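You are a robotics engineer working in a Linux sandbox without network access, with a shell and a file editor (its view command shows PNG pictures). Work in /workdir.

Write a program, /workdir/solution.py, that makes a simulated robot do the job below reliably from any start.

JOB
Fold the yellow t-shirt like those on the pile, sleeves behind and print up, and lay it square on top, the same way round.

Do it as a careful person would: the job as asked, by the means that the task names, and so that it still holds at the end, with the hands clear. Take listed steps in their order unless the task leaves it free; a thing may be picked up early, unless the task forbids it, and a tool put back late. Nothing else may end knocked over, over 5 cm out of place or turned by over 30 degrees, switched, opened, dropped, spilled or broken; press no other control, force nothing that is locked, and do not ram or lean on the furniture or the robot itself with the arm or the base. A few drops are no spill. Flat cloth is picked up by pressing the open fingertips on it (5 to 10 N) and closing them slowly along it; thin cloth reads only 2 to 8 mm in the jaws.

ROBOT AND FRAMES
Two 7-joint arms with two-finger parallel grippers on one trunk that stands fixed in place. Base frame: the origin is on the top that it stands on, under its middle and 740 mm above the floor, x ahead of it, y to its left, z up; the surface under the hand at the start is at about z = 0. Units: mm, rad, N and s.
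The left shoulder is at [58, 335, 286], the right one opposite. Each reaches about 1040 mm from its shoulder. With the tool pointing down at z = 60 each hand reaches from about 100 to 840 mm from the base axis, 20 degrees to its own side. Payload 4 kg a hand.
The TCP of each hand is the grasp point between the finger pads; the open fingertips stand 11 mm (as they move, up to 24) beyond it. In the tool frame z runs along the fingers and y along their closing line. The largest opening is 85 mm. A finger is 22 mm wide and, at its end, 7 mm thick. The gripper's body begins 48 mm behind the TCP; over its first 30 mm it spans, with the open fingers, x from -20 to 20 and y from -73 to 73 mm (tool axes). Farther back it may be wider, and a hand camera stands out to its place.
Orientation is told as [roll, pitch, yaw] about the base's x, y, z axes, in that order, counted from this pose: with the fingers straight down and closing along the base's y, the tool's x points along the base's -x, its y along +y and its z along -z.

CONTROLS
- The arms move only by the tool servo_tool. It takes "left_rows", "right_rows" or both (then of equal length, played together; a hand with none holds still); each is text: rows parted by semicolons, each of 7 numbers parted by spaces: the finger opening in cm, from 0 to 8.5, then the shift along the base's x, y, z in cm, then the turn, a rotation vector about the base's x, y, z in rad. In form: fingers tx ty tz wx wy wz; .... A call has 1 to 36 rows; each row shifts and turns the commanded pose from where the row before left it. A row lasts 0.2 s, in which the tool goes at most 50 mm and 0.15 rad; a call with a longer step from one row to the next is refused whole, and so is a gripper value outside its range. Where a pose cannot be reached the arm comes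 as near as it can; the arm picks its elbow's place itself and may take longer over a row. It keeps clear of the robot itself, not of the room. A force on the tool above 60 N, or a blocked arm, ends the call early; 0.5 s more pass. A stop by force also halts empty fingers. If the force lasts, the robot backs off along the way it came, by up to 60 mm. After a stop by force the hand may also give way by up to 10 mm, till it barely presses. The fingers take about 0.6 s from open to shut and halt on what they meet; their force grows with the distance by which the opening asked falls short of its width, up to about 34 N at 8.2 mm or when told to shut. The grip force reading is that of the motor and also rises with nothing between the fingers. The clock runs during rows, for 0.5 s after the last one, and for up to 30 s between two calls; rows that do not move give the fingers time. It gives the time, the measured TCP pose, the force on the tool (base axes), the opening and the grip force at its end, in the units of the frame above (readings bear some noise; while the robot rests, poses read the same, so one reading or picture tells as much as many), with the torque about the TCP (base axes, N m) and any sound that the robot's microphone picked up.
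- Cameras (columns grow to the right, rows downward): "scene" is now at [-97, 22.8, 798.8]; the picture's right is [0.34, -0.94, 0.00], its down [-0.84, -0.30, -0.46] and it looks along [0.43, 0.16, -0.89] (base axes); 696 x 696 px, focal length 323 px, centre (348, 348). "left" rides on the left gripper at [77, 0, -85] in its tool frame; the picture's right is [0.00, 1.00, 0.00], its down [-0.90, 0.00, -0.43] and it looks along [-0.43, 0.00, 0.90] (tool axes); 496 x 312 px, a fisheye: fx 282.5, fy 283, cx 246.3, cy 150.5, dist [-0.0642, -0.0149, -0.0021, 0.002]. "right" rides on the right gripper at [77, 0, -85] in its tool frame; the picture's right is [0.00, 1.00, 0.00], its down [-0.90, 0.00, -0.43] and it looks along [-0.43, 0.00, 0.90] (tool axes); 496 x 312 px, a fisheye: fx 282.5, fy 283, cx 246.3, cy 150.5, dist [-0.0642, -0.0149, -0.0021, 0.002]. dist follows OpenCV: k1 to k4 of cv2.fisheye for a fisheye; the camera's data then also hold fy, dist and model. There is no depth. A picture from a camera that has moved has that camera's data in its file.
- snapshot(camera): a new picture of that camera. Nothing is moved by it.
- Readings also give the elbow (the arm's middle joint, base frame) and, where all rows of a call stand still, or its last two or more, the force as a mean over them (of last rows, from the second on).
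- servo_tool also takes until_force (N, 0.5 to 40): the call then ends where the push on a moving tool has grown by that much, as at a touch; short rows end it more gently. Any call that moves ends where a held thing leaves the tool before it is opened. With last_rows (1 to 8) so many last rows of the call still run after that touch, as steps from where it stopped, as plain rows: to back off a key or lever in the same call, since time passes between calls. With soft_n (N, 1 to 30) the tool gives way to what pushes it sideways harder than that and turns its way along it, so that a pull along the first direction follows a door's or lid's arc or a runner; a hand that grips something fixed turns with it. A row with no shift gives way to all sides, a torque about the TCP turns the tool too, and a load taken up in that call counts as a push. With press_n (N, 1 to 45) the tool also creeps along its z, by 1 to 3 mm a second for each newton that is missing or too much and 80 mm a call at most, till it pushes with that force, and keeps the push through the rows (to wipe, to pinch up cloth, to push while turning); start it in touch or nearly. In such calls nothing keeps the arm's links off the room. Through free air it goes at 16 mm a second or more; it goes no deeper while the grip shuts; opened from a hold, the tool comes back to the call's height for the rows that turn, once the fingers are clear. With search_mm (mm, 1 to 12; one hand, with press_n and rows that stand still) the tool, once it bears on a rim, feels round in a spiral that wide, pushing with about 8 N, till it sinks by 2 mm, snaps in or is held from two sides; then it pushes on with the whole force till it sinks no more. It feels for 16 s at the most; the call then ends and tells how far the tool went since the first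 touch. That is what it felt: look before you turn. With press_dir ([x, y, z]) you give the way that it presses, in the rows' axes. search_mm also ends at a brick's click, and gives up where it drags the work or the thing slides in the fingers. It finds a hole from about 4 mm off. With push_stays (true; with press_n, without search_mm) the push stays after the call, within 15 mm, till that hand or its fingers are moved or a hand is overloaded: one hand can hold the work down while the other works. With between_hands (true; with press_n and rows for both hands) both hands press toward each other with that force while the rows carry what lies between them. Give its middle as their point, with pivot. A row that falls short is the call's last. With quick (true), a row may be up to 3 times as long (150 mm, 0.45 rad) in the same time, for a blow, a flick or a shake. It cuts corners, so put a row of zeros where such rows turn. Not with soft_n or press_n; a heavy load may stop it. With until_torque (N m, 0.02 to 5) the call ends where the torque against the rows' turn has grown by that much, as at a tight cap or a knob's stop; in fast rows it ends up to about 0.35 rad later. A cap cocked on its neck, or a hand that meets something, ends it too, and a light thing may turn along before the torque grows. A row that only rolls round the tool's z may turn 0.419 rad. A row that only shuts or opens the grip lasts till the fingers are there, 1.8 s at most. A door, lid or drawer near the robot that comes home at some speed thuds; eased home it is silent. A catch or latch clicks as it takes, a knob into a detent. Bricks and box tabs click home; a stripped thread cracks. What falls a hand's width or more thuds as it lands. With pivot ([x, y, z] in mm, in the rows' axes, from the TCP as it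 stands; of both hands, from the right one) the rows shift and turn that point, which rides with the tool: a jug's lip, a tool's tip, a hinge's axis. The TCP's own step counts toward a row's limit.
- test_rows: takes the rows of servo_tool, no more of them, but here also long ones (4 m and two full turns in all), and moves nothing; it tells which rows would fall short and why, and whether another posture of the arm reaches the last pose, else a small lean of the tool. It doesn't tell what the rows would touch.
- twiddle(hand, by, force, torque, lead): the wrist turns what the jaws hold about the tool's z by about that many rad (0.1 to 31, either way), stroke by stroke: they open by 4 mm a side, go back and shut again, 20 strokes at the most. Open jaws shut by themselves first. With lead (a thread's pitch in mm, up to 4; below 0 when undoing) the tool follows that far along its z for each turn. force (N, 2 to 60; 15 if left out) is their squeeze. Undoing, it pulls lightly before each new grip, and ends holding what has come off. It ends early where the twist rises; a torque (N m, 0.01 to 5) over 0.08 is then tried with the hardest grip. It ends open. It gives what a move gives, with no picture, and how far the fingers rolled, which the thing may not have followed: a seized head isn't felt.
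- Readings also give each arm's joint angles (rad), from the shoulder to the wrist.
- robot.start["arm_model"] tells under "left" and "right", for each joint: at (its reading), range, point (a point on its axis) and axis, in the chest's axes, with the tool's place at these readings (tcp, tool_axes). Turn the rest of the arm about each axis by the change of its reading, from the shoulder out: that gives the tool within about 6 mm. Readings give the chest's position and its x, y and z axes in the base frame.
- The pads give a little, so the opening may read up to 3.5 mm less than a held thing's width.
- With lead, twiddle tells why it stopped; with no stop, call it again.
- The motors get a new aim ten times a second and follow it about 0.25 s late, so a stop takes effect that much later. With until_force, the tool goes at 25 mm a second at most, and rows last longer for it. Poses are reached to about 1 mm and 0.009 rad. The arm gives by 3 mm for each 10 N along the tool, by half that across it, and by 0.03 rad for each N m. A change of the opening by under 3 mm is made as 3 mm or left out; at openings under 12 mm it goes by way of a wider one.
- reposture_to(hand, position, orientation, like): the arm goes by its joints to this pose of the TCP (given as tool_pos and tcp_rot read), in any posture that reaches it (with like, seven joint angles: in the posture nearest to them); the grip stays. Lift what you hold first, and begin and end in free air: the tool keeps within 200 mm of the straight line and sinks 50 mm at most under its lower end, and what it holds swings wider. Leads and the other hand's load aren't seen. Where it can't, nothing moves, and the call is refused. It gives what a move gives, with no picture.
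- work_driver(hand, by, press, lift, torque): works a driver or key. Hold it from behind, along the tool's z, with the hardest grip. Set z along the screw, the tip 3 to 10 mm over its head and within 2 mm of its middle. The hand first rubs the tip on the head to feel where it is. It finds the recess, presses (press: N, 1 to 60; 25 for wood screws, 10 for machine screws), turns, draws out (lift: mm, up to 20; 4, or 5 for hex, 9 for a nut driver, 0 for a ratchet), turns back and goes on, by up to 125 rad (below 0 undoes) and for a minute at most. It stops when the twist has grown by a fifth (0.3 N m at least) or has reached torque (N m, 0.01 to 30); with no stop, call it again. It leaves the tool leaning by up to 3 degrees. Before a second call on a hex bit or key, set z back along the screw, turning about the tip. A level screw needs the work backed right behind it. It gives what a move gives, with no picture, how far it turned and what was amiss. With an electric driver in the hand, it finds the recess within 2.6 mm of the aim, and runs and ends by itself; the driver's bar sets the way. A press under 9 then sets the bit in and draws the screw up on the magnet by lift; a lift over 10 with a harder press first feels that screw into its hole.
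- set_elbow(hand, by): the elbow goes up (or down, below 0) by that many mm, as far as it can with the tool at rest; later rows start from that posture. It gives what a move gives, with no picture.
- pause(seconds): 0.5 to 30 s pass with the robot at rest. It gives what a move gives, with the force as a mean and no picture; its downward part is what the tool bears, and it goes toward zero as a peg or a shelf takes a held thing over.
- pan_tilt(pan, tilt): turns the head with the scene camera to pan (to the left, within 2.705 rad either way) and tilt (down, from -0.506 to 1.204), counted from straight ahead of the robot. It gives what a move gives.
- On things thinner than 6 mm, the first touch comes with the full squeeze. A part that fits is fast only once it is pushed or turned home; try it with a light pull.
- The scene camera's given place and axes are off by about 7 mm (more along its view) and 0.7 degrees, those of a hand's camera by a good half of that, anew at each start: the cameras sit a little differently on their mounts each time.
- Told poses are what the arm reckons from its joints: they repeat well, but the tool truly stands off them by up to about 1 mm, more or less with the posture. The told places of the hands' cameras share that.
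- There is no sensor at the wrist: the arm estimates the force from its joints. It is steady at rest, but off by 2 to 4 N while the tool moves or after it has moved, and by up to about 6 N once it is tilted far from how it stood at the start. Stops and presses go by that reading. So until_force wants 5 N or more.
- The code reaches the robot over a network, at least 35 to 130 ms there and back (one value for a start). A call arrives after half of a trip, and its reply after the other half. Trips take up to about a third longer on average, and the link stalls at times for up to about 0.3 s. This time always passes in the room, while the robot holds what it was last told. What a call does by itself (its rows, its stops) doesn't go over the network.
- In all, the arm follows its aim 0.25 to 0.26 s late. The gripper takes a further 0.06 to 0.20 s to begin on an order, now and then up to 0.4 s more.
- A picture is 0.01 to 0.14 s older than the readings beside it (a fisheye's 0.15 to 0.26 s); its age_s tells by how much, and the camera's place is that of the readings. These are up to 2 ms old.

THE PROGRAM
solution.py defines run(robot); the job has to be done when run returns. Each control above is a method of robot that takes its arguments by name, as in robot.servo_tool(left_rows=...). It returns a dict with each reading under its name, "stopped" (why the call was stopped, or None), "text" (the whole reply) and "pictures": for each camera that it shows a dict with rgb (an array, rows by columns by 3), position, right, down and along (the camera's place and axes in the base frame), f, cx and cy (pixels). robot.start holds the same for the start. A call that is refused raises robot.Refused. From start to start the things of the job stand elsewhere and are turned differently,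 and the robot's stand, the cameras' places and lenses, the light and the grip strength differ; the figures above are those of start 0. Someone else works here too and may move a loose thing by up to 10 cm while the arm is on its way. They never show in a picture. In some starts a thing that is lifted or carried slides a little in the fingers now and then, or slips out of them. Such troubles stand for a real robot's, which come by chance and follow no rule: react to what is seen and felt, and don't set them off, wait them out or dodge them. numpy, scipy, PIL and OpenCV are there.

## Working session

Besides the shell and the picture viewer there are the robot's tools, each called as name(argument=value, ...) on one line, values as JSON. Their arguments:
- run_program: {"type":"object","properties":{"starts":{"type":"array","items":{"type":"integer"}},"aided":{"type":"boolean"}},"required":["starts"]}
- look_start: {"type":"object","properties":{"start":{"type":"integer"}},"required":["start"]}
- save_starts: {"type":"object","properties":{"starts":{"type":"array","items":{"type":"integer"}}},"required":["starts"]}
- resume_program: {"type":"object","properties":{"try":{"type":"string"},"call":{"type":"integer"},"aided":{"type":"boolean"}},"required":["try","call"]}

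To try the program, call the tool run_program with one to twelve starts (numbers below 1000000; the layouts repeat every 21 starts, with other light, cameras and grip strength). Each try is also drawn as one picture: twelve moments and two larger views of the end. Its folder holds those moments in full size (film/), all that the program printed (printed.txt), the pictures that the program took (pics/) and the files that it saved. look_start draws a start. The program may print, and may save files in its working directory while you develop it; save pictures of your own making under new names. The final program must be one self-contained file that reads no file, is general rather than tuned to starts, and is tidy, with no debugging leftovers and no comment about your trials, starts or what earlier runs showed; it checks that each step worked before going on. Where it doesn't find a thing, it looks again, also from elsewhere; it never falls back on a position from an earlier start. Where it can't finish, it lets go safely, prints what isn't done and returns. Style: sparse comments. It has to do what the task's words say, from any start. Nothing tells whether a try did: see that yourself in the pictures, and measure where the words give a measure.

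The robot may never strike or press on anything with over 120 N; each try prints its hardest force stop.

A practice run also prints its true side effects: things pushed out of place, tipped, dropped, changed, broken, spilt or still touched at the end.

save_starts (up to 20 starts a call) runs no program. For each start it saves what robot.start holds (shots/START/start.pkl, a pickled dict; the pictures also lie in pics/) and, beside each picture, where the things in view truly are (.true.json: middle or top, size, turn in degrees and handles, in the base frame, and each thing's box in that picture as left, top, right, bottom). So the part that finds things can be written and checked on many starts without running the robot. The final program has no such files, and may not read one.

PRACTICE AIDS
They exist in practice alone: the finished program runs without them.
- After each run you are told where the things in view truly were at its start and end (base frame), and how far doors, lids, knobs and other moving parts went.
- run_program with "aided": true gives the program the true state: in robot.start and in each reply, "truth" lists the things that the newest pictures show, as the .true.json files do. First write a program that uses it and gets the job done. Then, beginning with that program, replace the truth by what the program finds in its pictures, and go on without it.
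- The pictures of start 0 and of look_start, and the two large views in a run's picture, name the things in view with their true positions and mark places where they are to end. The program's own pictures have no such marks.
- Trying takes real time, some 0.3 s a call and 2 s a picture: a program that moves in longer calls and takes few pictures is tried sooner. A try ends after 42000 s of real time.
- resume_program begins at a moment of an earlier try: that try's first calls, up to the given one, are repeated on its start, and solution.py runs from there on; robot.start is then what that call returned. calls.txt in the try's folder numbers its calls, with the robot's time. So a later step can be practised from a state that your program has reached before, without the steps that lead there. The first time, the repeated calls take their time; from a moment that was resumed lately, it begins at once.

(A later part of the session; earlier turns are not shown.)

```bash
cd /workdir && cat src/b_room.py
```

```text
# ---------------------------------------------------------------- the room

MAST = np.array([(0, 0, 20, 54), (0, 0, 90, 32), (0, 0, 150, 32), (0, 0, 210, 32), (5, 0, 270, 34),
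                 (-50, 0, 330, 30), (-70, 0, 400, 30), (-85, 0, 470, 30)], float)
RIM = 22.0


class Room:
    """The table, what stands round it and what lies on it."""

    def __init__(self, pictures):
        view = TopView((-700, -1150), (1100, 1150), 0, 4)
        for picture in pictures:
            view.add(picture)
        red, green = view.colours()
        greenish = (red < -0.12) & (green > 0.08) & (norm(view.xy - (250, 0)) < 400)
        if greenish.sum() < 2000:
            raise Stuck("the table is not in sight")
        unlike = np.hypot(red - np.median(red[greenish]), green - np.median(green[greenish]))
        felt = cv2.morphologyEx((unlike < 0.13).astype(np.uint8), cv2.MORPH_OPEN, disc(2))
        parts = [part for part in pieces(felt, 600) if np.median(unlike[part]) < 0.075]
        centre, size, turn = cv2.minAreaRect(view.xy[np.any(parts, 0)])
        angle = np.radians(turn) + (size[0] < size[1]) * np.pi / 2
        self.normals = way(angle + np.arange(4) * np.pi / 2)
        self.edges = self.normals @ centre + np.tile([max(size), min(size)], 2) / 2
        corners = cv2.boxPoints((centre, size, turn))
        self.low, self.high = corners.min(0) - 80, corners.max(0) + 80

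        # A long side counts as walled unless grey floor shows beyond it; a near wall takes on the felt's green.
        tint = [self.tint_beyond(view, green - red, side) for side in (1, 3)]
        self.open = np.array([False, tint[0] < tint[1] - 0.08, False, tint[1] < tint[0] - 0.08])
        self.walls = self.edges + np.where(self.open, 400, [130, 32, 130, 32])

        bare = ~view.grown(view.quality == 0, 16) & (self.beyond_edge(view.xy).max(-1) < -14)
        for garment in pieces(view.yellow(), 250):
            bare &= ~view.grown(view.hull(view.xy[garment]), 30)
        coloured = bare & (unlike > 0.3) & (np.hypot(red, green) > 0.3)
        self.clutter = [view.xy[part] for part in pieces(view.grown(coloured, 12), 150)]

        self.map = TopView(self.low - 200, self.high + 200, 0, 10)
        self.pile = None
        self.chart()

    def beyond_edge(self, xy):
        return xy @ self.normals.T - self.edges

    def tint_beyond(self, view, greenness, side):
        band = Frame(self.normals[side] * self.edges[side], heading(self.normals[side]))
        places = band.world(grid(np.arange(-450, 450, 10), np.arange(50, 200, 10)))
        places = places[view.read(view.quality, places) > 0.01]
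        return np.median(view.read(greenness, places)) if len(places) > 100 else np.nan

    def note_pile(self, pile, top):
        self.pile, self.pile_top = pile, top
        self.chart()

    def pile_outline(self, margin=0.0):
        side = PACK_HALF_WIDTH + margin
        return self.pile.world([(-side, PACK_FOLD - margin), (side, PACK_FOLD - margin),
                                (side, PACK_TOP + margin), (-side, PACK_TOP + margin)])

    def chart(self):
        """Maps of how high things stand, and of what it costs to lay, pinch, carry and heap cloth at a place."""
        xy = self.map.xy
        taken = norm(xy - MAST[0, :2]) < 58
        for hand in HANDS:
            taken |= norm(xy - SHOULDER[hand][:2]) < 50
        self.height = np.full(taken.shape, -50.0, np.float32)
        things = [(points, 25) for points in self.clutter]
        if self.pile is not None:
            things.append((self.pile_outline(3), self.pile_top))
        for points, top in things:
            taken |= self.map.hull(points)
            self.height[self.map.grown(self.map.hull(points), 25)] = top
        room, beyond = self.map.distance(taken), self.beyond_edge(xy)
        self.cloth_cost = (over(32 - room, 20) + over(70 - xy[..., 0], 90)
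                           + over(beyond - np.where(self.open, 5, -15), np.where(self.open, 50, 18)).sum(-1))
        self.pinch_cost = over(70 - room, 22) + over(beyond + np.where(self.open, 15, 45), 20).sum(-1)
        self.fall_cost = over(beyond[..., self.walls - self.edges > 60] + 110, 45).sum(-1)
        self.heap_cost = self.fall_cost + over(170 - room, 35) + over(beyond.max(-1) + 150, 35) + over(200 - xy[..., 0], 40)

    def lookup(self, table, xy):
        where = np.clip(np.round(self.map.pixel(xy)).astype(int), 0, np.array(table.shape[1::-1]) - 1)
        return table[where[..., 1], where[..., 0]]

    def intrusion(self, balls):
        """How far an arm reaches into the margin kept from the walls and the table top."""
        moving, radii = balls[..., :MOVING - 1, :], BALL_RADII[:MOVING - 1]
        walls = (moving[..., :2] @ self.normals.T - self.walls).max(-1) + radii + 20 * (np.arange(MOVING - 1) == ELBOW)
        return np.maximum(walls.max(-1), (radii + 25 - moving[..., 2])[..., 1:].max(-1))

    def widen_margin(self, balls):
        """Takes the wall nearest to a blocked arm to be nearer still."""
        depth = (balls[:MOVING, :2] @ self.normals.T - self.walls + BALL_RADII[:MOVING, None]).max(0)
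        if depth.max() > -60:
            self.walls[depth.argmax()] += min(depth.max(), 0) - 15

    def pose_cost(self, hand, p, balls):
        fixed = np.vstack([MAST, [(*SHOULDER[OTHER[hand]][:2], z, 52) for z in (46, 126, 206, 286)]])
        gripper = balls[..., :WRIST - 3, :]
        sunk = self.lookup(self.height, gripper[..., :2]) + BALL_RADII[:WRIST - 3] - gripper[..., 2]
        return (joint_cost(hand, p, balls) + over(self.intrusion(balls), 4) + over(sunk.max(-1) + 6, 3)
                + clash_cost(balls, fixed[:, :3], fixed[:, 3]))


# ---------------------------------------------------------------- the pile

def pack_match(view, yellow, centre, angles):
    """How well the outline of a folded shirt round this print fits, for each angle."""
    side = [(s * PACK_HALF_WIDTH, v, s, 0) for s in (-1, 1) for v in np.arange(PACK_FOLD + 10, PACK_SHOULDER - 10, 8)]
    fold = [(u, PACK_FOLD, 0, -1) for u in np.arange(-80, 81, 8)]
    top = [(u, PACK_TOP - 8, 0, 2) for u in np.arange(-60, 61, 12)]
    rim = np.array(side + fold + top)
    frames = Frame(centre, angles[:, None])
    return np.mean([np.sign(-d) * view.read(yellow, frames.world(rim[:, :2] + d * rim[:, 2:])).mean(1)
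                    for d in (-14, -8, -3, 3, 8, 14)], 0) * 2


def find_packs(view):
    """Folded shirts with their print up, as (match, frame at the print, radius of the print)."""
    yellow, found = view.garments().astype(np.float32), []
    blue = cv2.morphologyEx(view.blue().astype(np.uint8), cv2.MORPH_CLOSE, disc(5 / view.step))
    for ring in pieces(blue, 1200 / view.step ** 2):
        hull = cv2.convexHull(view.xy[ring])
        moments = cv2.moments(hull)
        radius = np.sqrt(moments["m00"] / np.pi)
        if not 0.8 < radius / PRINT_RADIUS < 1.3:
            continue
        centre = np.array([moments["m10"], moments["m01"]]) / moments["m00"]
        angles = np.radians(np.arange(0, 360, 0.5))
        match = ndimage.gaussian_filter1d(pack_match(view, yellow, centre, angles), 3, mode="wrap")
        found.append((match.max(), Frame(centre, angles[match.argmax()]), radius))
    return sorted(found, key=lambda pack: -pack[0])
```

```bash
cd /workdir && cat src/c_arms.py
```

```text
# ---------------------------------------------------------------- moving the arms

# A path is an array of poses with two more columns: how firmly the jaws are to stay level, and the stage.
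FIRM, STAGE = 7, 8
APPROACH, DOWN, PINCH, CARRY, RELEASE, RETURN = range(6)
LEANS = grid(np.arange(-1.25, 1.3, 0.125), np.arange(-1.25, 1.3, 0.125))
LEANS = LEANS[norm(LEANS) < 1.26]
LEAN_STEPS = norm(LEANS[:, None] - LEANS) ** 2
NIP_OPENING = 38.0
UNSAFE = 1e5


def node(p, stage, firm=0.0):
    return np.r_[p[:7], firm, stage]


def refined(paths):
    """The paths of the hands with nodes put in between, the same number for each."""
    counts = np.max([np.ceil(norm(np.diff(p[:, :3], axis=0)) / 94) for p in paths.values()], 0)
    stages = next(iter(paths.values()))[1:, STAGE]
    free = (stages == APPROACH) | (stages == RETURN)
    counts = np.maximum(counts, np.where(free, 4, 1)).astype(int)
    result = {}
    for hand, path in paths.items():
        nodes, base = [path[:1]], SHOULDER[hand][:2]
        for a, b, count, skirt in zip(path, path[1:], counts, free):
            leg = np.linspace(a, b, count + 1)[1:]
            leg[:, STAGE] = b[STAGE]
            leg[:-1, FIRM] = min(a[FIRM], b[FIRM])
            if skirt:
                least = min(270, norm(a[:2] - base), norm(b[:2] - base))
                out = leg[:, :2] - base
                leg[:, :2] = base + unit(out) * np.maximum(norm(out), least)[:, None]
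            nodes.append(leg)
        result[hand] = np.vstack(nodes)
    return result


class Track:
    """One hand's path, with what each lean of the tool would cost at each node."""

    def __init__(self, room, hand, path, extra=0.0, sway=np.zeros((1, 3))):
        self.room, self.hand, self.path, self.extra = room, hand, path, extra
        poses = np.repeat(path[:, None, :7], len(LEANS), 1).astype(np.float32)
        poses[..., 4:6] = LEANS
        self.balls = arm_balls(hand, poses, sway[:, None]).astype(np.float32)
        self.cost = self.node_costs(poses, self.balls)
        for end in (0, -1):
            self.cost[end] = np.where(np.arange(len(LEANS)) == norm(LEANS - path[end, 4:6]).argmin(), 0, 1e4)
        self.bound = self.rating(self.cost.min(1))

    def node_costs(self, poses, balls):
        off = poses[..., 4:6] - self.path[:, None, 4:6]
        tipped = dot(off, perp(way(self.path[:, None, 3])))
        return self.room.pose_cost(self.hand, poses, balls) + 1.5 * norm(off) ** 2 + self.path[:, FIRM, None] * tipped ** 2

    def rating(self, costs):
        return self.extra + costs.max() + 0.1 * costs.sum()

    def solve(self, others=None):
        """The cheapest smooth run of leans clear of the other arm's balls, as (path, balls, cost)."""
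        cost = self.cost
        if others is not None:
            clash = clash_cost(self.balls, others[:, None].astype(np.float32), BALL_RADII)
            cost = cost + np.vstack([0 * clash[:1], clash[1:]])
        steps = norm(np.diff(self.path[:, :3], axis=0))
        total, came_from = cost[0], []
        for step, here in zip(steps, cost[1:]):
            through = total + LEAN_STEPS * 900 / (step + 4)
            came_from.append(through.argmin(1))
            total = through.min(1) + here
        picks = [total.argmin()]
        for back in came_from[::-1]:
            picks.append(back[picks[-1]])
        index = np.arange(len(cost)), np.array(picks[::-1])
        path = self.path.copy()
        path[1:-1, 4:6] = LEANS[index[1]][1:-1]
        x, y, _ = tool_axes(path)
        path[1:-1, 2] += (10 * np.abs(x[:, 2]) + (path[:, 6] / 2 + 4) * np.abs(y[:, 2]))[1:-1]
        return path, self.balls[index], self.rating(cost[index])

    def judge(self, path, balls, others, strain):
        """The cost of a solved path with the arm as it will really stand."""
        costs = self.node_costs(path[:, None], balls[:, None])[:, 0] + clash_cost(balls, others, BALL_RADII) + strain
        intrusion = self.room.intrusion(balls)
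        return self.rating(costs[1:]) + UNSAFE * (intrusion[1:].max() > max(10, intrusion[0]))


class Arms:
    def __init__(self, robot):
        self.robot, self.reading = robot, robot.start
        self.opening = {hand: min(self.reading[hand + "_width"], 85.0) for hand in HANDS}
        self.room = self.home = None
        self.mount, self.chains = {}, {}
        for hand in HANDS:
            self.chains[hand] = Chain(robot.start["arm_model"][hand], robot.start["chest position"])
            camera, p = robot.start["pictures"][hand], self.pose(hand)
            axes = np.array(tool_axes(p))
            self.mount[hand] = dict(camera, position=axes @ (camera["position"] - p[:3]),
                                    **{name: axes @ camera[name] for name in ("right", "down", "along")})

    def pose(self, hand):
        turn = Rotation.from_euler("xyz", self.reading[hand + "_tcp_rot"])
        z = turn.apply(-UP)
        lean = unit(z[:2]) * np.arccos(np.clip(-z[2], -1, 1))
        tip = np.array(self.reading[hand + "_tool_pos"]) + TIP * z
        yaw = heading((Rotation.from_rotvec([-lean[1], lean[0], 0]) * turn).apply([-1, 0, 0]))
        wound = azimuth(hand, tip) + self.joints(hand)[6] * SENSE[hand]
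        return pose(tip, tip[2], wound + wrap(yaw - wound), self.opening[hand], lean)

    def joints(self, hand):
        return np.array(self.reading[hand + "_joint angles"], float)

    def balls(self, hand):
        p = self.pose(hand)
        return arm_balls(hand, p, self.reading[hand + "_elbow"] - arm_balls(hand, p)[ELBOW])

    def holds(self, hand, least=0.8):
        return self.opening[hand] < 20 and self.reading[hand + "_width"] > least

    def picture(self, name, reply=None):
        """A camera's picture, with the parts of the robot that may hide things in it."""
        camera = (reply or self.robot.snapshot(camera=name))["pictures"][name]
        parts = [MAST]
        for hand in HANDS:
            chain = np.vstack([np.c_[self.balls(hand), BALL_RADII], (*SHOULDER[hand][:2], 20, 45)])
            if hand != name:
                p = self.pose(hand)
                _, y, z = tool_axes(p)
                parts.append([(*(p[:3] - back * z + side * y), 24) for back in (25, 60) for side in (-48, 48)])
            parts.append(along_line(chain[ELBOW if hand == name else 0:], 35))
        return dict(camera, rgb=balanced(camera["rgb"]), robot=np.vstack(parts))

    def rows(self, paths, step, turn):
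        """Rows of servo_tool that lead from the present poses through the paths."""
        def between(poses):
            x, y, z = tool_axes(poses)
            turns = Rotation.from_matrix(np.stack([x, y, z], -1))
            return np.c_[poses[1:, 6] / 10, np.diff(poses[:, :3] - TIP * z, axis=0) / 10,
                         (turns[1:] * turns[:-1].inv()).as_rotvec()]

        paths = {hand: np.vstack([self.pose(hand), path[:, :7]]) for hand, path in paths.items()}
        rows = {hand: [] for hand in paths}
        for i in range(len(next(iter(paths.values()))) - 1):
            count = 1 + int(max(abs(path[i + 1, 3] - path[i, 3]) for path in paths.values()) / 2)
            while True:
                legs = {hand: between(np.linspace(path[i], path[i + 1], count + 1)) for hand, path in paths.items()}
                if all(norm(leg[:, 1:4]).max() * 10 <= step and norm(leg[:, 4:]).max() <= turn
                       for leg in legs.values()):
                    break
                count += 1
            for hand, leg in legs.items():
                leg[:, 0] = paths[hand][i + 1, 6] / 10
                rows[hand].extend(leg)
        return rows

    @staticmethod
    def as_text(rows):
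        return {hand + "_rows": "; ".join(" ".join(f"{v:.4f}" for v in row) for row in hand_rows)
                for hand, hand_rows in rows.items()}

    def play(self, rows, **options):
        """Returns why the arms stopped early, or None."""
        for first in range(0, len(next(iter(rows.values()))), 36):
            part = {hand: hand_rows[first:first + 36] for hand, hand_rows in rows.items()}
            self.reading = self.robot.servo_tool(**self.as_text(part), **options)
            if self.reading["stopped"]:
                for hand in rows:
                    if f"{hand} hand" in self.reading["stopped"] and "something outside" in self.reading["stopped"]:
                        self.room.widen_margin(self.balls(hand))
                return self.reading["stopped"]
            self.opening.update({hand: hand_rows[-1][0] * 10 for hand, hand_rows in part.items()})
        return None

    def follow(self, paths, quick=False, slack=10.0):
        """Moves through the paths; returns why the hands did not arrive, or None."""
        for _ in range(2):
            stopped = (self.play(self.rows(paths, 125, 0.42), quick=True) if quick
                       else self.play(self.rows(paths, 48, 0.145)))
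            if stopped:
                return stopped
            if all(norm(self.pose(hand)[:3] - path[-1, :3]) < slack for hand, path in paths.items()):
                return None
            paths, quick = self.still_ahead(paths), False
        return "a hand fell short"

    def still_ahead(self, paths):
        gaps = sum(norm(path[:, :3] - self.pose(hand)[:3]) for hand, path in paths.items())
        first = min(gaps.argmin() + 1, len(gaps) - 1)
        return {hand: path[first:] for hand, path in paths.items()}

    def in_reach(self, paths):
        paths = {hand: path[path[:, STAGE] < RETURN][1:] for hand, path in paths.items()}
        count = len(next(iter(paths.values())))
        keep = np.unique(np.linspace(0, count - 1, min(count, 33)).round().astype(int))
        rows = self.rows({hand: path[keep] for hand, path in paths.items()}, 1000, 3)
        try:
            return "fall short" not in self.robot.test_rows(**self.as_text(rows))["text"]
        except self.robot.Refused:
            return True

    def fitted(self, tracks):
        """The leans of the tracks fitted to each other, as (cost, paths)."""
        if len(tracks) == 1:
            (hand, track), = tracks.items()
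            path, _, cost = track.solve(self.balls(OTHER[hand])[None])
            return cost, {hand: path}
        balls = {hand: track.solve()[1] for hand, track in tracks.items()}
        # The first pass yields only half of the way, so that both hands share the dodging.
        balls["left"] = (balls["left"] + tracks["left"].solve(balls["right"])[1]) / 2
        paths, costs = {}, {}
        for hand in ("right", "left", "right"):
            paths[hand], balls[hand], costs[hand] = tracks[hand].solve(balls[OTHER[hand]])
        return sum(costs.values()), paths

    def joined(self, tracks):
        """The best paths for the tracks, as (cost, paths), allowing for how the elbows will sway on them."""
        plans = []
        for _ in range(3):
            hoped, paths = self.fitted(tracks)
            balls, sway, strain = {hand: self.balls(hand) for hand in HANDS}, {}, {}
            for hand, path in paths.items():
                elbows, strain[hand] = self.chains[hand].course(self.joints(hand), path)
                sway[hand] = elbows - arm_balls(hand, path)[:, ELBOW]
                balls[hand] = arm_balls(hand, path, sway[hand])
            cost = sum(tracks[hand].judge(path, balls[hand], balls[OTHER[hand]], strain[hand])
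                       for hand, path in paths.items())
            plans.append((cost, paths))
            if cost < hoped + 4:
                break
            tracks = {hand: Track(self.room, hand, track.path, track.extra, sway[hand]) for hand, track in tracks.items()}
        return min(plans, key=lambda plan: plan[0])

    def move(self, goals, bearable=UNSAFE):
        """A move through free air; returns why the hands did not arrive, or None."""
        paths = refined({hand: np.array([node(self.pose(hand), APPROACH), node(goal, APPROACH)])
                         for hand, goal in goals.items()})
        cost, paths = self.joined({hand: Track(self.room, hand, path) for hand, path in paths.items()})
        if cost >= bearable:
            return "the way is not clear"
        return self.follow({hand: path[1:] for hand, path in paths.items()}, quick=True)

    def straighten(self, hand):
        """Brings a swayed elbow back over the line from the shoulder to the wrist."""
        p, joints = self.pose(hand), self.joints(hand)
        balls = arm_balls(hand, p)
        if abs(joints[2]) < 0.3 or self.room.intrusion(balls) > 0:
            return
        out = azimuth(hand, balls[WRIST])
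        tilt = np.arcsin(dot(balls[ELBOW, :2] - SHOULDER[hand][:2], way(out)) / UPPER_ARM)
        like = [SENSE[hand] * out, tilt, 0, joints[3], 0, joints[5], SENSE[hand] * (p[3] - out)]
        with contextlib.suppress(self.robot.Refused):
            self.reading = self.robot.reposture_to(hand=hand, position=list(self.reading[hand + "_tool_pos"]),
                                                   orientation=list(self.reading[hand + "_tcp_rot"]),
                                                   like=[float(angle) for angle in like])

    def settle_in(self, room):
        """Chooses for each hand a place to wait, as far out to its own side as the room allows."""
        self.room, self.home = room, {}
        for hand in HANDS:
            angles = np.arange(-1.4, 1.45, 0.1)
            poses = np.array([pose(SHOULDER[hand][:2] + 390 * way(a), 200, a, 85) for a in angles])
            balls = arm_balls(hand, poses)
            cost = room.pose_cost(hand, poses, balls) + over(room.intrusion(balls) + 40, 15)
            self.home[hand] = poses[np.argmin(cost + np.abs(angles + 0.7 * SENSE[hand]))]

    def go_home(self):
        low = {hand: self.pose(hand)[None] + np.eye(7)[2] * 90 for hand in HANDS if self.pose(hand)[2] < 80}
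        if low:
            self.follow(low)
        for hands in (HANDS, HANDS[:1], HANDS[1:], HANDS[:1]):
            away = {hand: self.home[hand] for hand in hands if norm(self.pose(hand)[:4] - self.home[hand][:4]) > 12}
            if away:
                self.move(away)
            for hand in hands:
                self.straighten(hand)

    def let_go(self):
        """Sets down what the hands hold, well within the table, and takes them clear."""
        holding = [hand for hand in HANDS if self.holds(hand)]
        if holding and self.pose(holding[0])[2] > 130:
            if len(holding) == 1:
                self.move({OTHER[holding[0]]: self.home[OTHER[holding[0]]]})
            middle, xy = np.mean([self.pose(hand)[:2] for hand in holding], 0), self.room.map.xy
            cost = self.room.heap_cost + (norm(xy - middle) / 200) ** 2
            shift = np.r_[xy.reshape(-1, 2)[cost.argmin()] - middle, np.zeros(5)]
            self.move({hand: self.pose(hand) + shift for hand in holding})
            self.move({hand: pose(self.pose(hand), 110, self.pose(hand)[3], 0, self.pose(hand)[4:6]) for hand in holding})
        closed = [hand for hand in HANDS if self.opening[hand] < 20]
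        if closed:
            self.play({hand: [[5, 0, 0, 0, 0, 0, 0]] * 4 for hand in closed})
        self.go_home()


class Grip:
    """A pinch across the cloth's edge: one finger outside it, the other on the cloth."""

    def __init__(self, edge, out, depth=28.0, z=0.0, skew=0.45):
        self.edge, self.out, self.z, self.skew = np.asarray(edge, float), unit(out), z, skew
        self.at = self.edge - self.out * depth


def errand_tracks(arms, errand):
    """For each hand of {hand: (grip, route)} the best ways to turn its jaws; a route's yaws count from the pinch."""
    paths = {}
    for hand, (grip, route) in errand.items():
        over_it = pose(grip.at + grip.out * NIP_OPENING / 2, grip.z + 90, 0, NIP_OPENING)
        on_it = pose(over_it, grip.z + 7, 0, NIP_OPENING)
        paths[hand] = np.array([node(arms.pose(hand), APPROACH), node(over_it, APPROACH, 5), node(on_it, DOWN, 30),
                                node(pose(grip.at, grip.z + 4, 0), PINCH, 30), *route, node(arms.home[hand], RETURN)])
    paths, tracks = refined(paths), {}
    for hand, path in paths.items():
        grip, stage = errand[hand][0], path[:, STAGE]
        reached, leaving = np.argmax(stage == DOWN) - 1, np.argmax(stage == RETURN) - 1
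        tracks[hand] = []
        for half_turns, skew in itertools.product(range(-2, 3), {0, -grip.skew, grip.skew}):
            turned = path.copy()
            turned[reached:leaving + 1, 3] += heading(perp(grip.out)) + half_turns * np.pi + skew
            turned[:reached + 1, 3] = np.linspace(path[0, 3], turned[reached, 3], reached + 1)
            turned[leaving:, 3] = np.linspace(turned[leaving, 3], path[-1, 3], len(path) - leaving)
            wound = np.abs(turned[:, 3] - azimuth(hand, turned)).max()
            if wound < 3.0:
                turned[reached:reached + 2, :2] = grip.at + way(heading(grip.out) + skew) * NIP_OPENING / 2
                tracks[hand].append(Track(arms.room, hand, turned, 6 * skew ** 2 + 0.05 * wound))
        tracks[hand] = sorted(tracks[hand], key=lambda track: track.bound)[:3]
    return tracks


def choose_plan(arms, errands, good=12.0, bearable=150.0):
    """The paths for the best of (cost, errand) that the robot says it can follow, and that errand."""
    plans = []
    for extra, errand in errands:
        tracks, best = errand_tracks(arms, errand), np.inf
        for picked in sorted(itertools.product(*tracks.values()), key=lambda p: sum(t.bound for t in p))[:5]:
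            if sum(track.bound for track in picked) < min(best, bearable):
                cost, paths = arms.joined(dict(zip(tracks, picked)))
                best = min(best, cost)
                if cost < good and arms.in_reach(paths):
                    return paths, errand
                if cost < good:
                    best = np.inf
                elif cost < bearable:
                    plans.append((extra + cost, paths, errand))
    for _, paths, errand in sorted(plans, key=lambda plan: plan[0])[:12]:
        if arms.in_reach(paths):
            return paths, errand
    return None, None


def pinch(arms, open_at, shut_at):
    """Presses the open fingers down and shuts them, the inner one staying in place; a hand that gets too little goes deeper."""
    hands, opening = list(open_at), NIP_OPENING
    for _ in range(3):
        rows = {}
        for hand in hands:
            shift = unit(shut_at[hand][:2] - open_at[hand][:2]) * opening / 120
            rows[hand] = [[opening / 10, 0, 0, 0, 0, 0, 0]] * 4
            rows[hand] += [[opening / 60 * left, *shift, 0, 0, 0, 0] for left in range(5, -1, -1)]
        trouble = arms.play(rows, press_n=10, press_dir=[0, 0, -1])
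        hands = [hand for hand in hands if not arms.holds(hand, 1.85)]
        if trouble or not hands or opening > NIP_OPENING + 15:
            break
        opening, again = opening + 10, {}
        for hand in hands:
            deeper = open_at[hand][:7].copy()
            deeper[:2] += unit(shut_at[hand][:2] - deeper[:2]) * (opening - NIP_OPENING) * 0.4
            again[hand] = np.array([arms.pose(hand) + np.eye(7)[2] * 8, deeper + np.eye(7)[2] * 25, deeper])
            again[hand][:, 6] = 25, opening, opening
        arms.follow(again, slack=14)
    if trouble or not all(arms.holds(hand) for hand in open_at):
        raise Setback(trouble or "the pinch came up empty")


def carry_out(arms, paths):
    """Pinches the cloth, takes it along the paths and lets go of it."""
    def part(*stages):
        return {hand: path[1:][np.isin(path[1:, STAGE], stages)] for hand, path in paths.items()}

    trouble = arms.follow(part(APPROACH), quick=True) or arms.follow(part(DOWN), slack=14)
    if trouble:
        raise Setback(trouble)
    pinch(arms, *({hand: path[-1] for hand, path in part(stage).items()} for stage in (DOWN, PINCH)))
    trouble = arms.follow(part(CARRY))
    if not trouble and not all(arms.holds(hand) for hand in paths):
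        trouble = "the cloth slipped out"
    trouble = trouble or arms.follow(part(RELEASE))
    if trouble:
        raise Setback(trouble)
    arms.follow(part(RETURN), quick=True)
    arms.go_home()


# ---------------------------------------------------------------- routes

def release(xy, z, turn, out, lean=(0.0, 0.0), stroke=36.0):
    """Opens the jaws and strokes the pinched edge down flat on the way out."""
    return [node(pose(xy + out * 6, z + 2, turn, 24, lean), RELEASE, 3),
            node(pose(xy + out * 12, z + 3, turn, 24, lean), RELEASE, 3),
            node(pose(xy + out * stroke, z + 10, turn, 24, lean), RELEASE, 1),
            node(pose(xy + out * stroke, z + 90, turn, 24), RELEASE)]


def fold_route(grip, end, z):
    """Takes a pinched edge over in an arc."""
    middle, half = (grip.at + end) / 2, (grip.at - end) / 2
    route = [node(pose(middle + half * np.cos(a), 4 + 0.8 * norm(half) * np.sin(a) + (z - 4) * a / np.pi, 0,
                       0, unit(half) * 0.25 * a / np.pi), CARRY, 2) for a in np.linspace(0, np.pi, 7)[1:]]
    return route + release(end, z, 0, -unit(half), unit(half) * 0.25)


def haul_errand(grips, sides, lift_over, target, length, floor=0.0, drag=45.0, stroke=36.0):
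    """Lifts the cloth till it hangs, and draws it out so that it trails from the target along its v."""
    start = np.mean([grip.at for grip in grips.values()], 0)
    turn = 0.0
    if len(grips) == 2:
        bar = grips["left"].at - grips["right"].at
        turn = wrap(heading(target.u * sides["left"]) - np.pi / 2) - wrap(heading(bar) - np.pi / 2)
    top, touch = length + max(floor + 35, 45), target(0, length + drag)
    base = max(grip.z for grip in grips.values())
    steps = [(start + (lift_over - start) * 0.2, base + 0.3 * length, 0), (lift_over, top, 0)]
    count = 1 + int(abs(turn) / 0.45)
    steps += [(lift_over + (touch - lift_over) * k / count, top, turn * k / count) for k in range(1, count + 1)]
    steps += [(touch - target.v * 12, floor + length - 12, turn), (target(0, 40), floor + 32, turn),
              (target.origin, floor + 10, turn)]
    errand = {}
    for hand, grip in grips.items():
        arm = grip.at - start
        route = [node(pose(centre + norm(arm) * way(heading(arm) + angle), z, angle), CARRY) for centre, z, angle in steps]
        route[-1][FIRM] = 3
        errand[hand] = grip, route + release(route[-1][:2], floor + 8, turn, -target.v, stroke=stroke)
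    return errand
```

```bash
cd /workdir && cat src/d_cloth.py
```

```text
# ---------------------------------------------------------------- the shirt

class Cloth:
    """The loose shirt as seen from above."""

    def __init__(self, view, mask):
        self.view, self.mask = view, mask
        self.gap = view.distance(mask)
        self.points = view.xy[mask][::5].astype(float)
        self.centre = self.points.mean(0)
        self.face_up = (view.blue() & mask).sum() * view.step ** 2 > 400
        contour = max(cv2.findContours(mask.astype(np.uint8), cv2.RETR_EXTERNAL, cv2.CHAIN_APPROX_NONE)[0], key=len)
        contour = contour[::1 if cv2.contourArea(contour, True) > 0 else -1, 0] * view.step + view.low
        contour = ndimage.gaussian_filter1d(contour, 2, axis=0, mode="wrap")
        self.rim = along_line(np.vstack([contour, contour[:1]]), 3)
        ahead, behind = np.roll(self.rim, -9, 0) - self.rim, self.rim - np.roll(self.rim, 9, 0)
        self.bend = wrap(heading(ahead) - heading(behind))
        self.out = -perp(unit(unit(ahead) + unit(behind)))
        peaks = self.bend == ndimage.maximum_filter1d(self.bend, 17, mode="wrap")
        self.corners = np.flatnonzero(peaks & (self.bend > 0.5))

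    def stretch(self, first, last):
        """The outline from one index to another, anticlockwise."""
        return self.rim[(first + np.arange((last - first) % len(self.rim) + 1)) % len(self.rim)]

    def slimness(self, corner, radius):
        """Near 1 for a narrow tip that sticks out, near 0 on a straight edge."""
        inside = (norm(self.points - self.rim[corner]) < radius).sum() * 5 * self.view.step ** 2
        return 1 - 2 * inside / (np.pi * radius ** 2)

    def reach(self, frame, u=None, v=None, side=1, width=8.0):
        """How far the cloth goes to one side along the line with this u, or with this v."""
        uv = frame.local(self.points)
        across, along = (uv[:, 0] - u, uv[:, 1]) if v is None else (uv[:, 1] - v, uv[:, 0])
        along = side * along[np.abs(across) < width]
        if len(along) < 10:
            raise Setback("the shirt is not where it should be")
        return side * np.partition(along, -3)[-3]

    def fit(self, frame, marks):
        """The frame moved so that these (u, v) lie on the outline, and how far off each of them is."""
        middle = marks.mean(0)

        def moved(x):
            turned = Frame((0, 0), frame.angle + x[2] / 200)
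            return Frame(frame(*middle) + x[:2] - turned(*middle), turned.angle)

        def misses(x):
            return self.view.read(self.gap, moved(x).world(marks)).astype(float)

        x = np.zeros(3)
        for scale in (15, 4):
            x = optimize.least_squares(misses, x, lambda at: optimize.approx_fprime(at, misses, 0.7),
                                       loss="cauchy", f_scale=scale).x
        return moved(x), misses(x)

    def hem(self):
        """The frame at the middle of the hem and the hem's width, if both its corners show."""
        found = []
        for first, last in itertools.permutations(self.corners, 2):
            a, b = self.rim[first], self.rim[last]
            width, inward = norm(b - a), perp(unit(b - a))
            if not 265 < width < 335 or np.abs(dot(self.stretch(first, last) - a, inward)).max() > 18:
                continue
            sides = [self.rim[(corner + step * 35) % len(self.rim)] - self.rim[corner]
                     for corner, step in ((first, -1), (last, 1))]
            square = min(dot(side, inward) / 105 for side in sides)
            if square > 0.82:
                found.append((square - abs(width - 305) / 200, Frame((a + b) / 2, heading(inward)), width))
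        return max(found, key=lambda hem: hem[0])[1:] if found else None

    def flat_frame(self, hem):
        """The shirt's frame if it lies spread out, else None."""
        frame, misses = self.fit(hem, outline_marks(HALF_WIDTH, HALF_WIDTH))
        uv = frame.local(self.points)
        sleeves = [self.reach(frame, v=300, side=side, width=35) * side for side in (-1, 1)]
        lengths = np.array([self.reach(frame, u=u, side=-1) for u in (-120, 0, 120)])
        stray = np.abs(uv[uv[:, 1] < 225, 0]).max() - HALF_WIDTH
        flat = np.abs(misses).max() < 16 and stray < 16 and min(sleeves) > 168 and np.abs(lengths - 10).max() < 26
        return frame if flat else None

    def sides(self, frame, heights):
        """The u of the outline at these v, for the lower side and for the upper one."""
        return np.array([[self.reach(frame, v=v, side=side) for v in heights] for side in (-1, 1)])

    def ends(self, frame, middle=0.0):
        """The v of the outline near the middle, for the lower end and for the upper one."""
        return np.array([[self.reach(frame, u=middle + u, side=side) for u in (-50, 0, 50)] for side in (-1, 1)])


def outline_marks(minus, plus):
    """Points of the sides, shoulders and collar that show while the shirt spans u from -minus to plus."""
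    top = along_line(HALF_OUTLINE[5:], 10)
    marks = []
    for side, span in ((-1, minus), (1, plus)):
        half = [(u, v) for u, v in top if u < span - 18]
        if span == HALF_WIDTH:
            half += [(HALF_WIDTH + v / 52, v) for v in np.arange(45, 230, 15)]
        marks.append(np.array(half) * (side, 1))
    return np.vstack(marks)


# ---------------------------------------------------------------- choosing where to lay the shirt

FOLD_LINE, HEM_GOAL, CORNER_U = 94.0, 408.0, 68.0
HALF_FOLD = 227.0


class Layout:
    """Quick estimates of how well the hands can work at places, for many places at once."""

    def __init__(self, room):
        self.room = room
        cells = room.map.xy[1::3, 1::3]
        near = room.beyond_edge(cells).max(-1) < 180
        leans = LEANS[(np.round(LEANS / 0.125) % 2 == 0).all(1)]
        self.tables = {}
        for hand, z in itertools.product(HANDS, (10, 440)):
            poses = np.zeros((near.sum(), len(leans), 7), np.float32)
            poses[..., :2], poses[..., 2], poses[..., 4:6] = cells[near][:, None], z, leans
            poses[..., 3] = azimuth(hand, poses)
            balls = arm_balls(hand, poses).astype(np.float32)
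            balls[..., CAMERA, :] = balls[..., 5:6, :]
            table = np.full(near.shape, 60.0)
            cost = room.pose_cost(hand, poses, balls) + (4 if z < 100 else 1) * norm(leans) ** 2
            table[near] = np.minimum(cost.min(1), 60)
            table = cv2.GaussianBlur(cv2.resize(table, room.map.quality.shape[::-1]), (0, 0), 1.3)
            self.tables[hand, z < 100] = table + 0.3 * ((norm(room.map.xy - SHOULDER[hand][:2]) - 450) / 150) ** 2
        places = grid(*(np.arange(low, high, 20) for low, high in zip(room.low, room.high)))
        places = places[room.lookup(np.minimum(self.tables["left", True], self.tables["right", True]), places) < 8]
        places = places[room.beyond_edge(places).max(-1) < 0]
        angles = heading(room.normals[0]) + np.arange(24) * np.pi / 12
        self.spots = Frame(np.repeat(places, len(angles), 0), np.tile(angles, len(places)))

    def hand_cost(self, hand, xy, low=True):
        return self.room.lookup(self.tables[hand, low], xy)

    def pinch_cost(self, *places):
        return sum(self.room.lookup(self.room.pinch_cost, xy) for xy in places)

    def cloth_cost(self, frames, outline):
        outline = np.asarray(outline, float)
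        rim = along_line(np.vstack([outline, outline[:1]]), 45)
        inner = (rim[::3] + outline.mean(0)) / 2
        return sum(self.room.lookup(self.room.cloth_cost, frames(u, v)) for u, v in np.vstack([rim, inner]))

    def pair_cost(self, left, right, low=True):
        a, b = SHOULDER["left"][:2], SHOULDER["right"][:2]
        gap = np.minimum(gap_to_segment(left, b, right), gap_to_segment(right, a, left))
        crossed = ((dot(perp(left - a), b - a) * dot(perp(left - a), right - a) < 0)
                   & (dot(perp(right - b), a - b) * dot(perp(right - b), left - b) < 0))
        return (self.hand_cost("left", left, low) + self.hand_cost("right", right, low)
                + over(135 - np.where(crossed, -30, gap), 28))

    def either_way(self, first, second):
        """Costs of two runs of places with the left hand on the first, and with it on the second."""
        return np.array([sum(map(self.pair_cost, a, b)) for a, b in ((first, second), (second, first))])

    def folding_cost(self, f):
        """Of folding a shirt that lies face down in this frame, and of taking it to the pile."""
        cost = 0.0
        for s in (-1, 1):
            cost = cost + self.pinch_cost(f(s * 145, 25), f(s * 195, 295))
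            cost = cost + self.either_way([f(s * 135, 25), f(s * 40, 25)], [f(s * 190, 295), f(-s * 10, 295)]).min(0)
        cost = cost + self.either_way(*[[f(s * CORNER_U, 20), f(s * CORNER_U, HEM_GOAL)] for s in (-1, 1)]).min(0)
        there = self.either_way(*[[self.room.pile(s * CORNER_U, v) for v in (-60, 140)] for s in (1, -1)])
        here = self.either_way(*[[f(s * CORNER_U, HALF_FOLD + 20)] for s in (-1, 1)])
        return cost + np.minimum(*(2 * a + b for a, b in zip(here, there - there.min())))

    def lay_cost(self, sides, half, length):
        """Of drawing the cloth out at each spot, with the hands on these sides of it."""
        f = self.spots
        cost = self.room.lookup(self.room.fall_cost, f(0, length + 45)) * (1.0 if len(sides) == 1 else 0.15)
        for v, low in ((-20, True), (length + 45, False)):
            places = {hand: f(side * half, v) for hand, side in sides.items()}
            cost = cost + (self.pair_cost(places["left"], places["right"], low) if len(sides) == 2
                           else sum(self.hand_cost(hand, xy, low) for hand, xy in places.items()))
        return cost

    def best_spots(self, cost, count):
        cost = cost.copy()
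        for _ in range(count):
            best = cost.argmin()
            yield cost[best], self.spots[best]
            cost[(norm(self.spots.origin - self.spots.origin[best]) < 50)
                 & (np.abs(wrap(self.spots.angle - self.spots.angle[best])) < 0.3)] = np.inf
```

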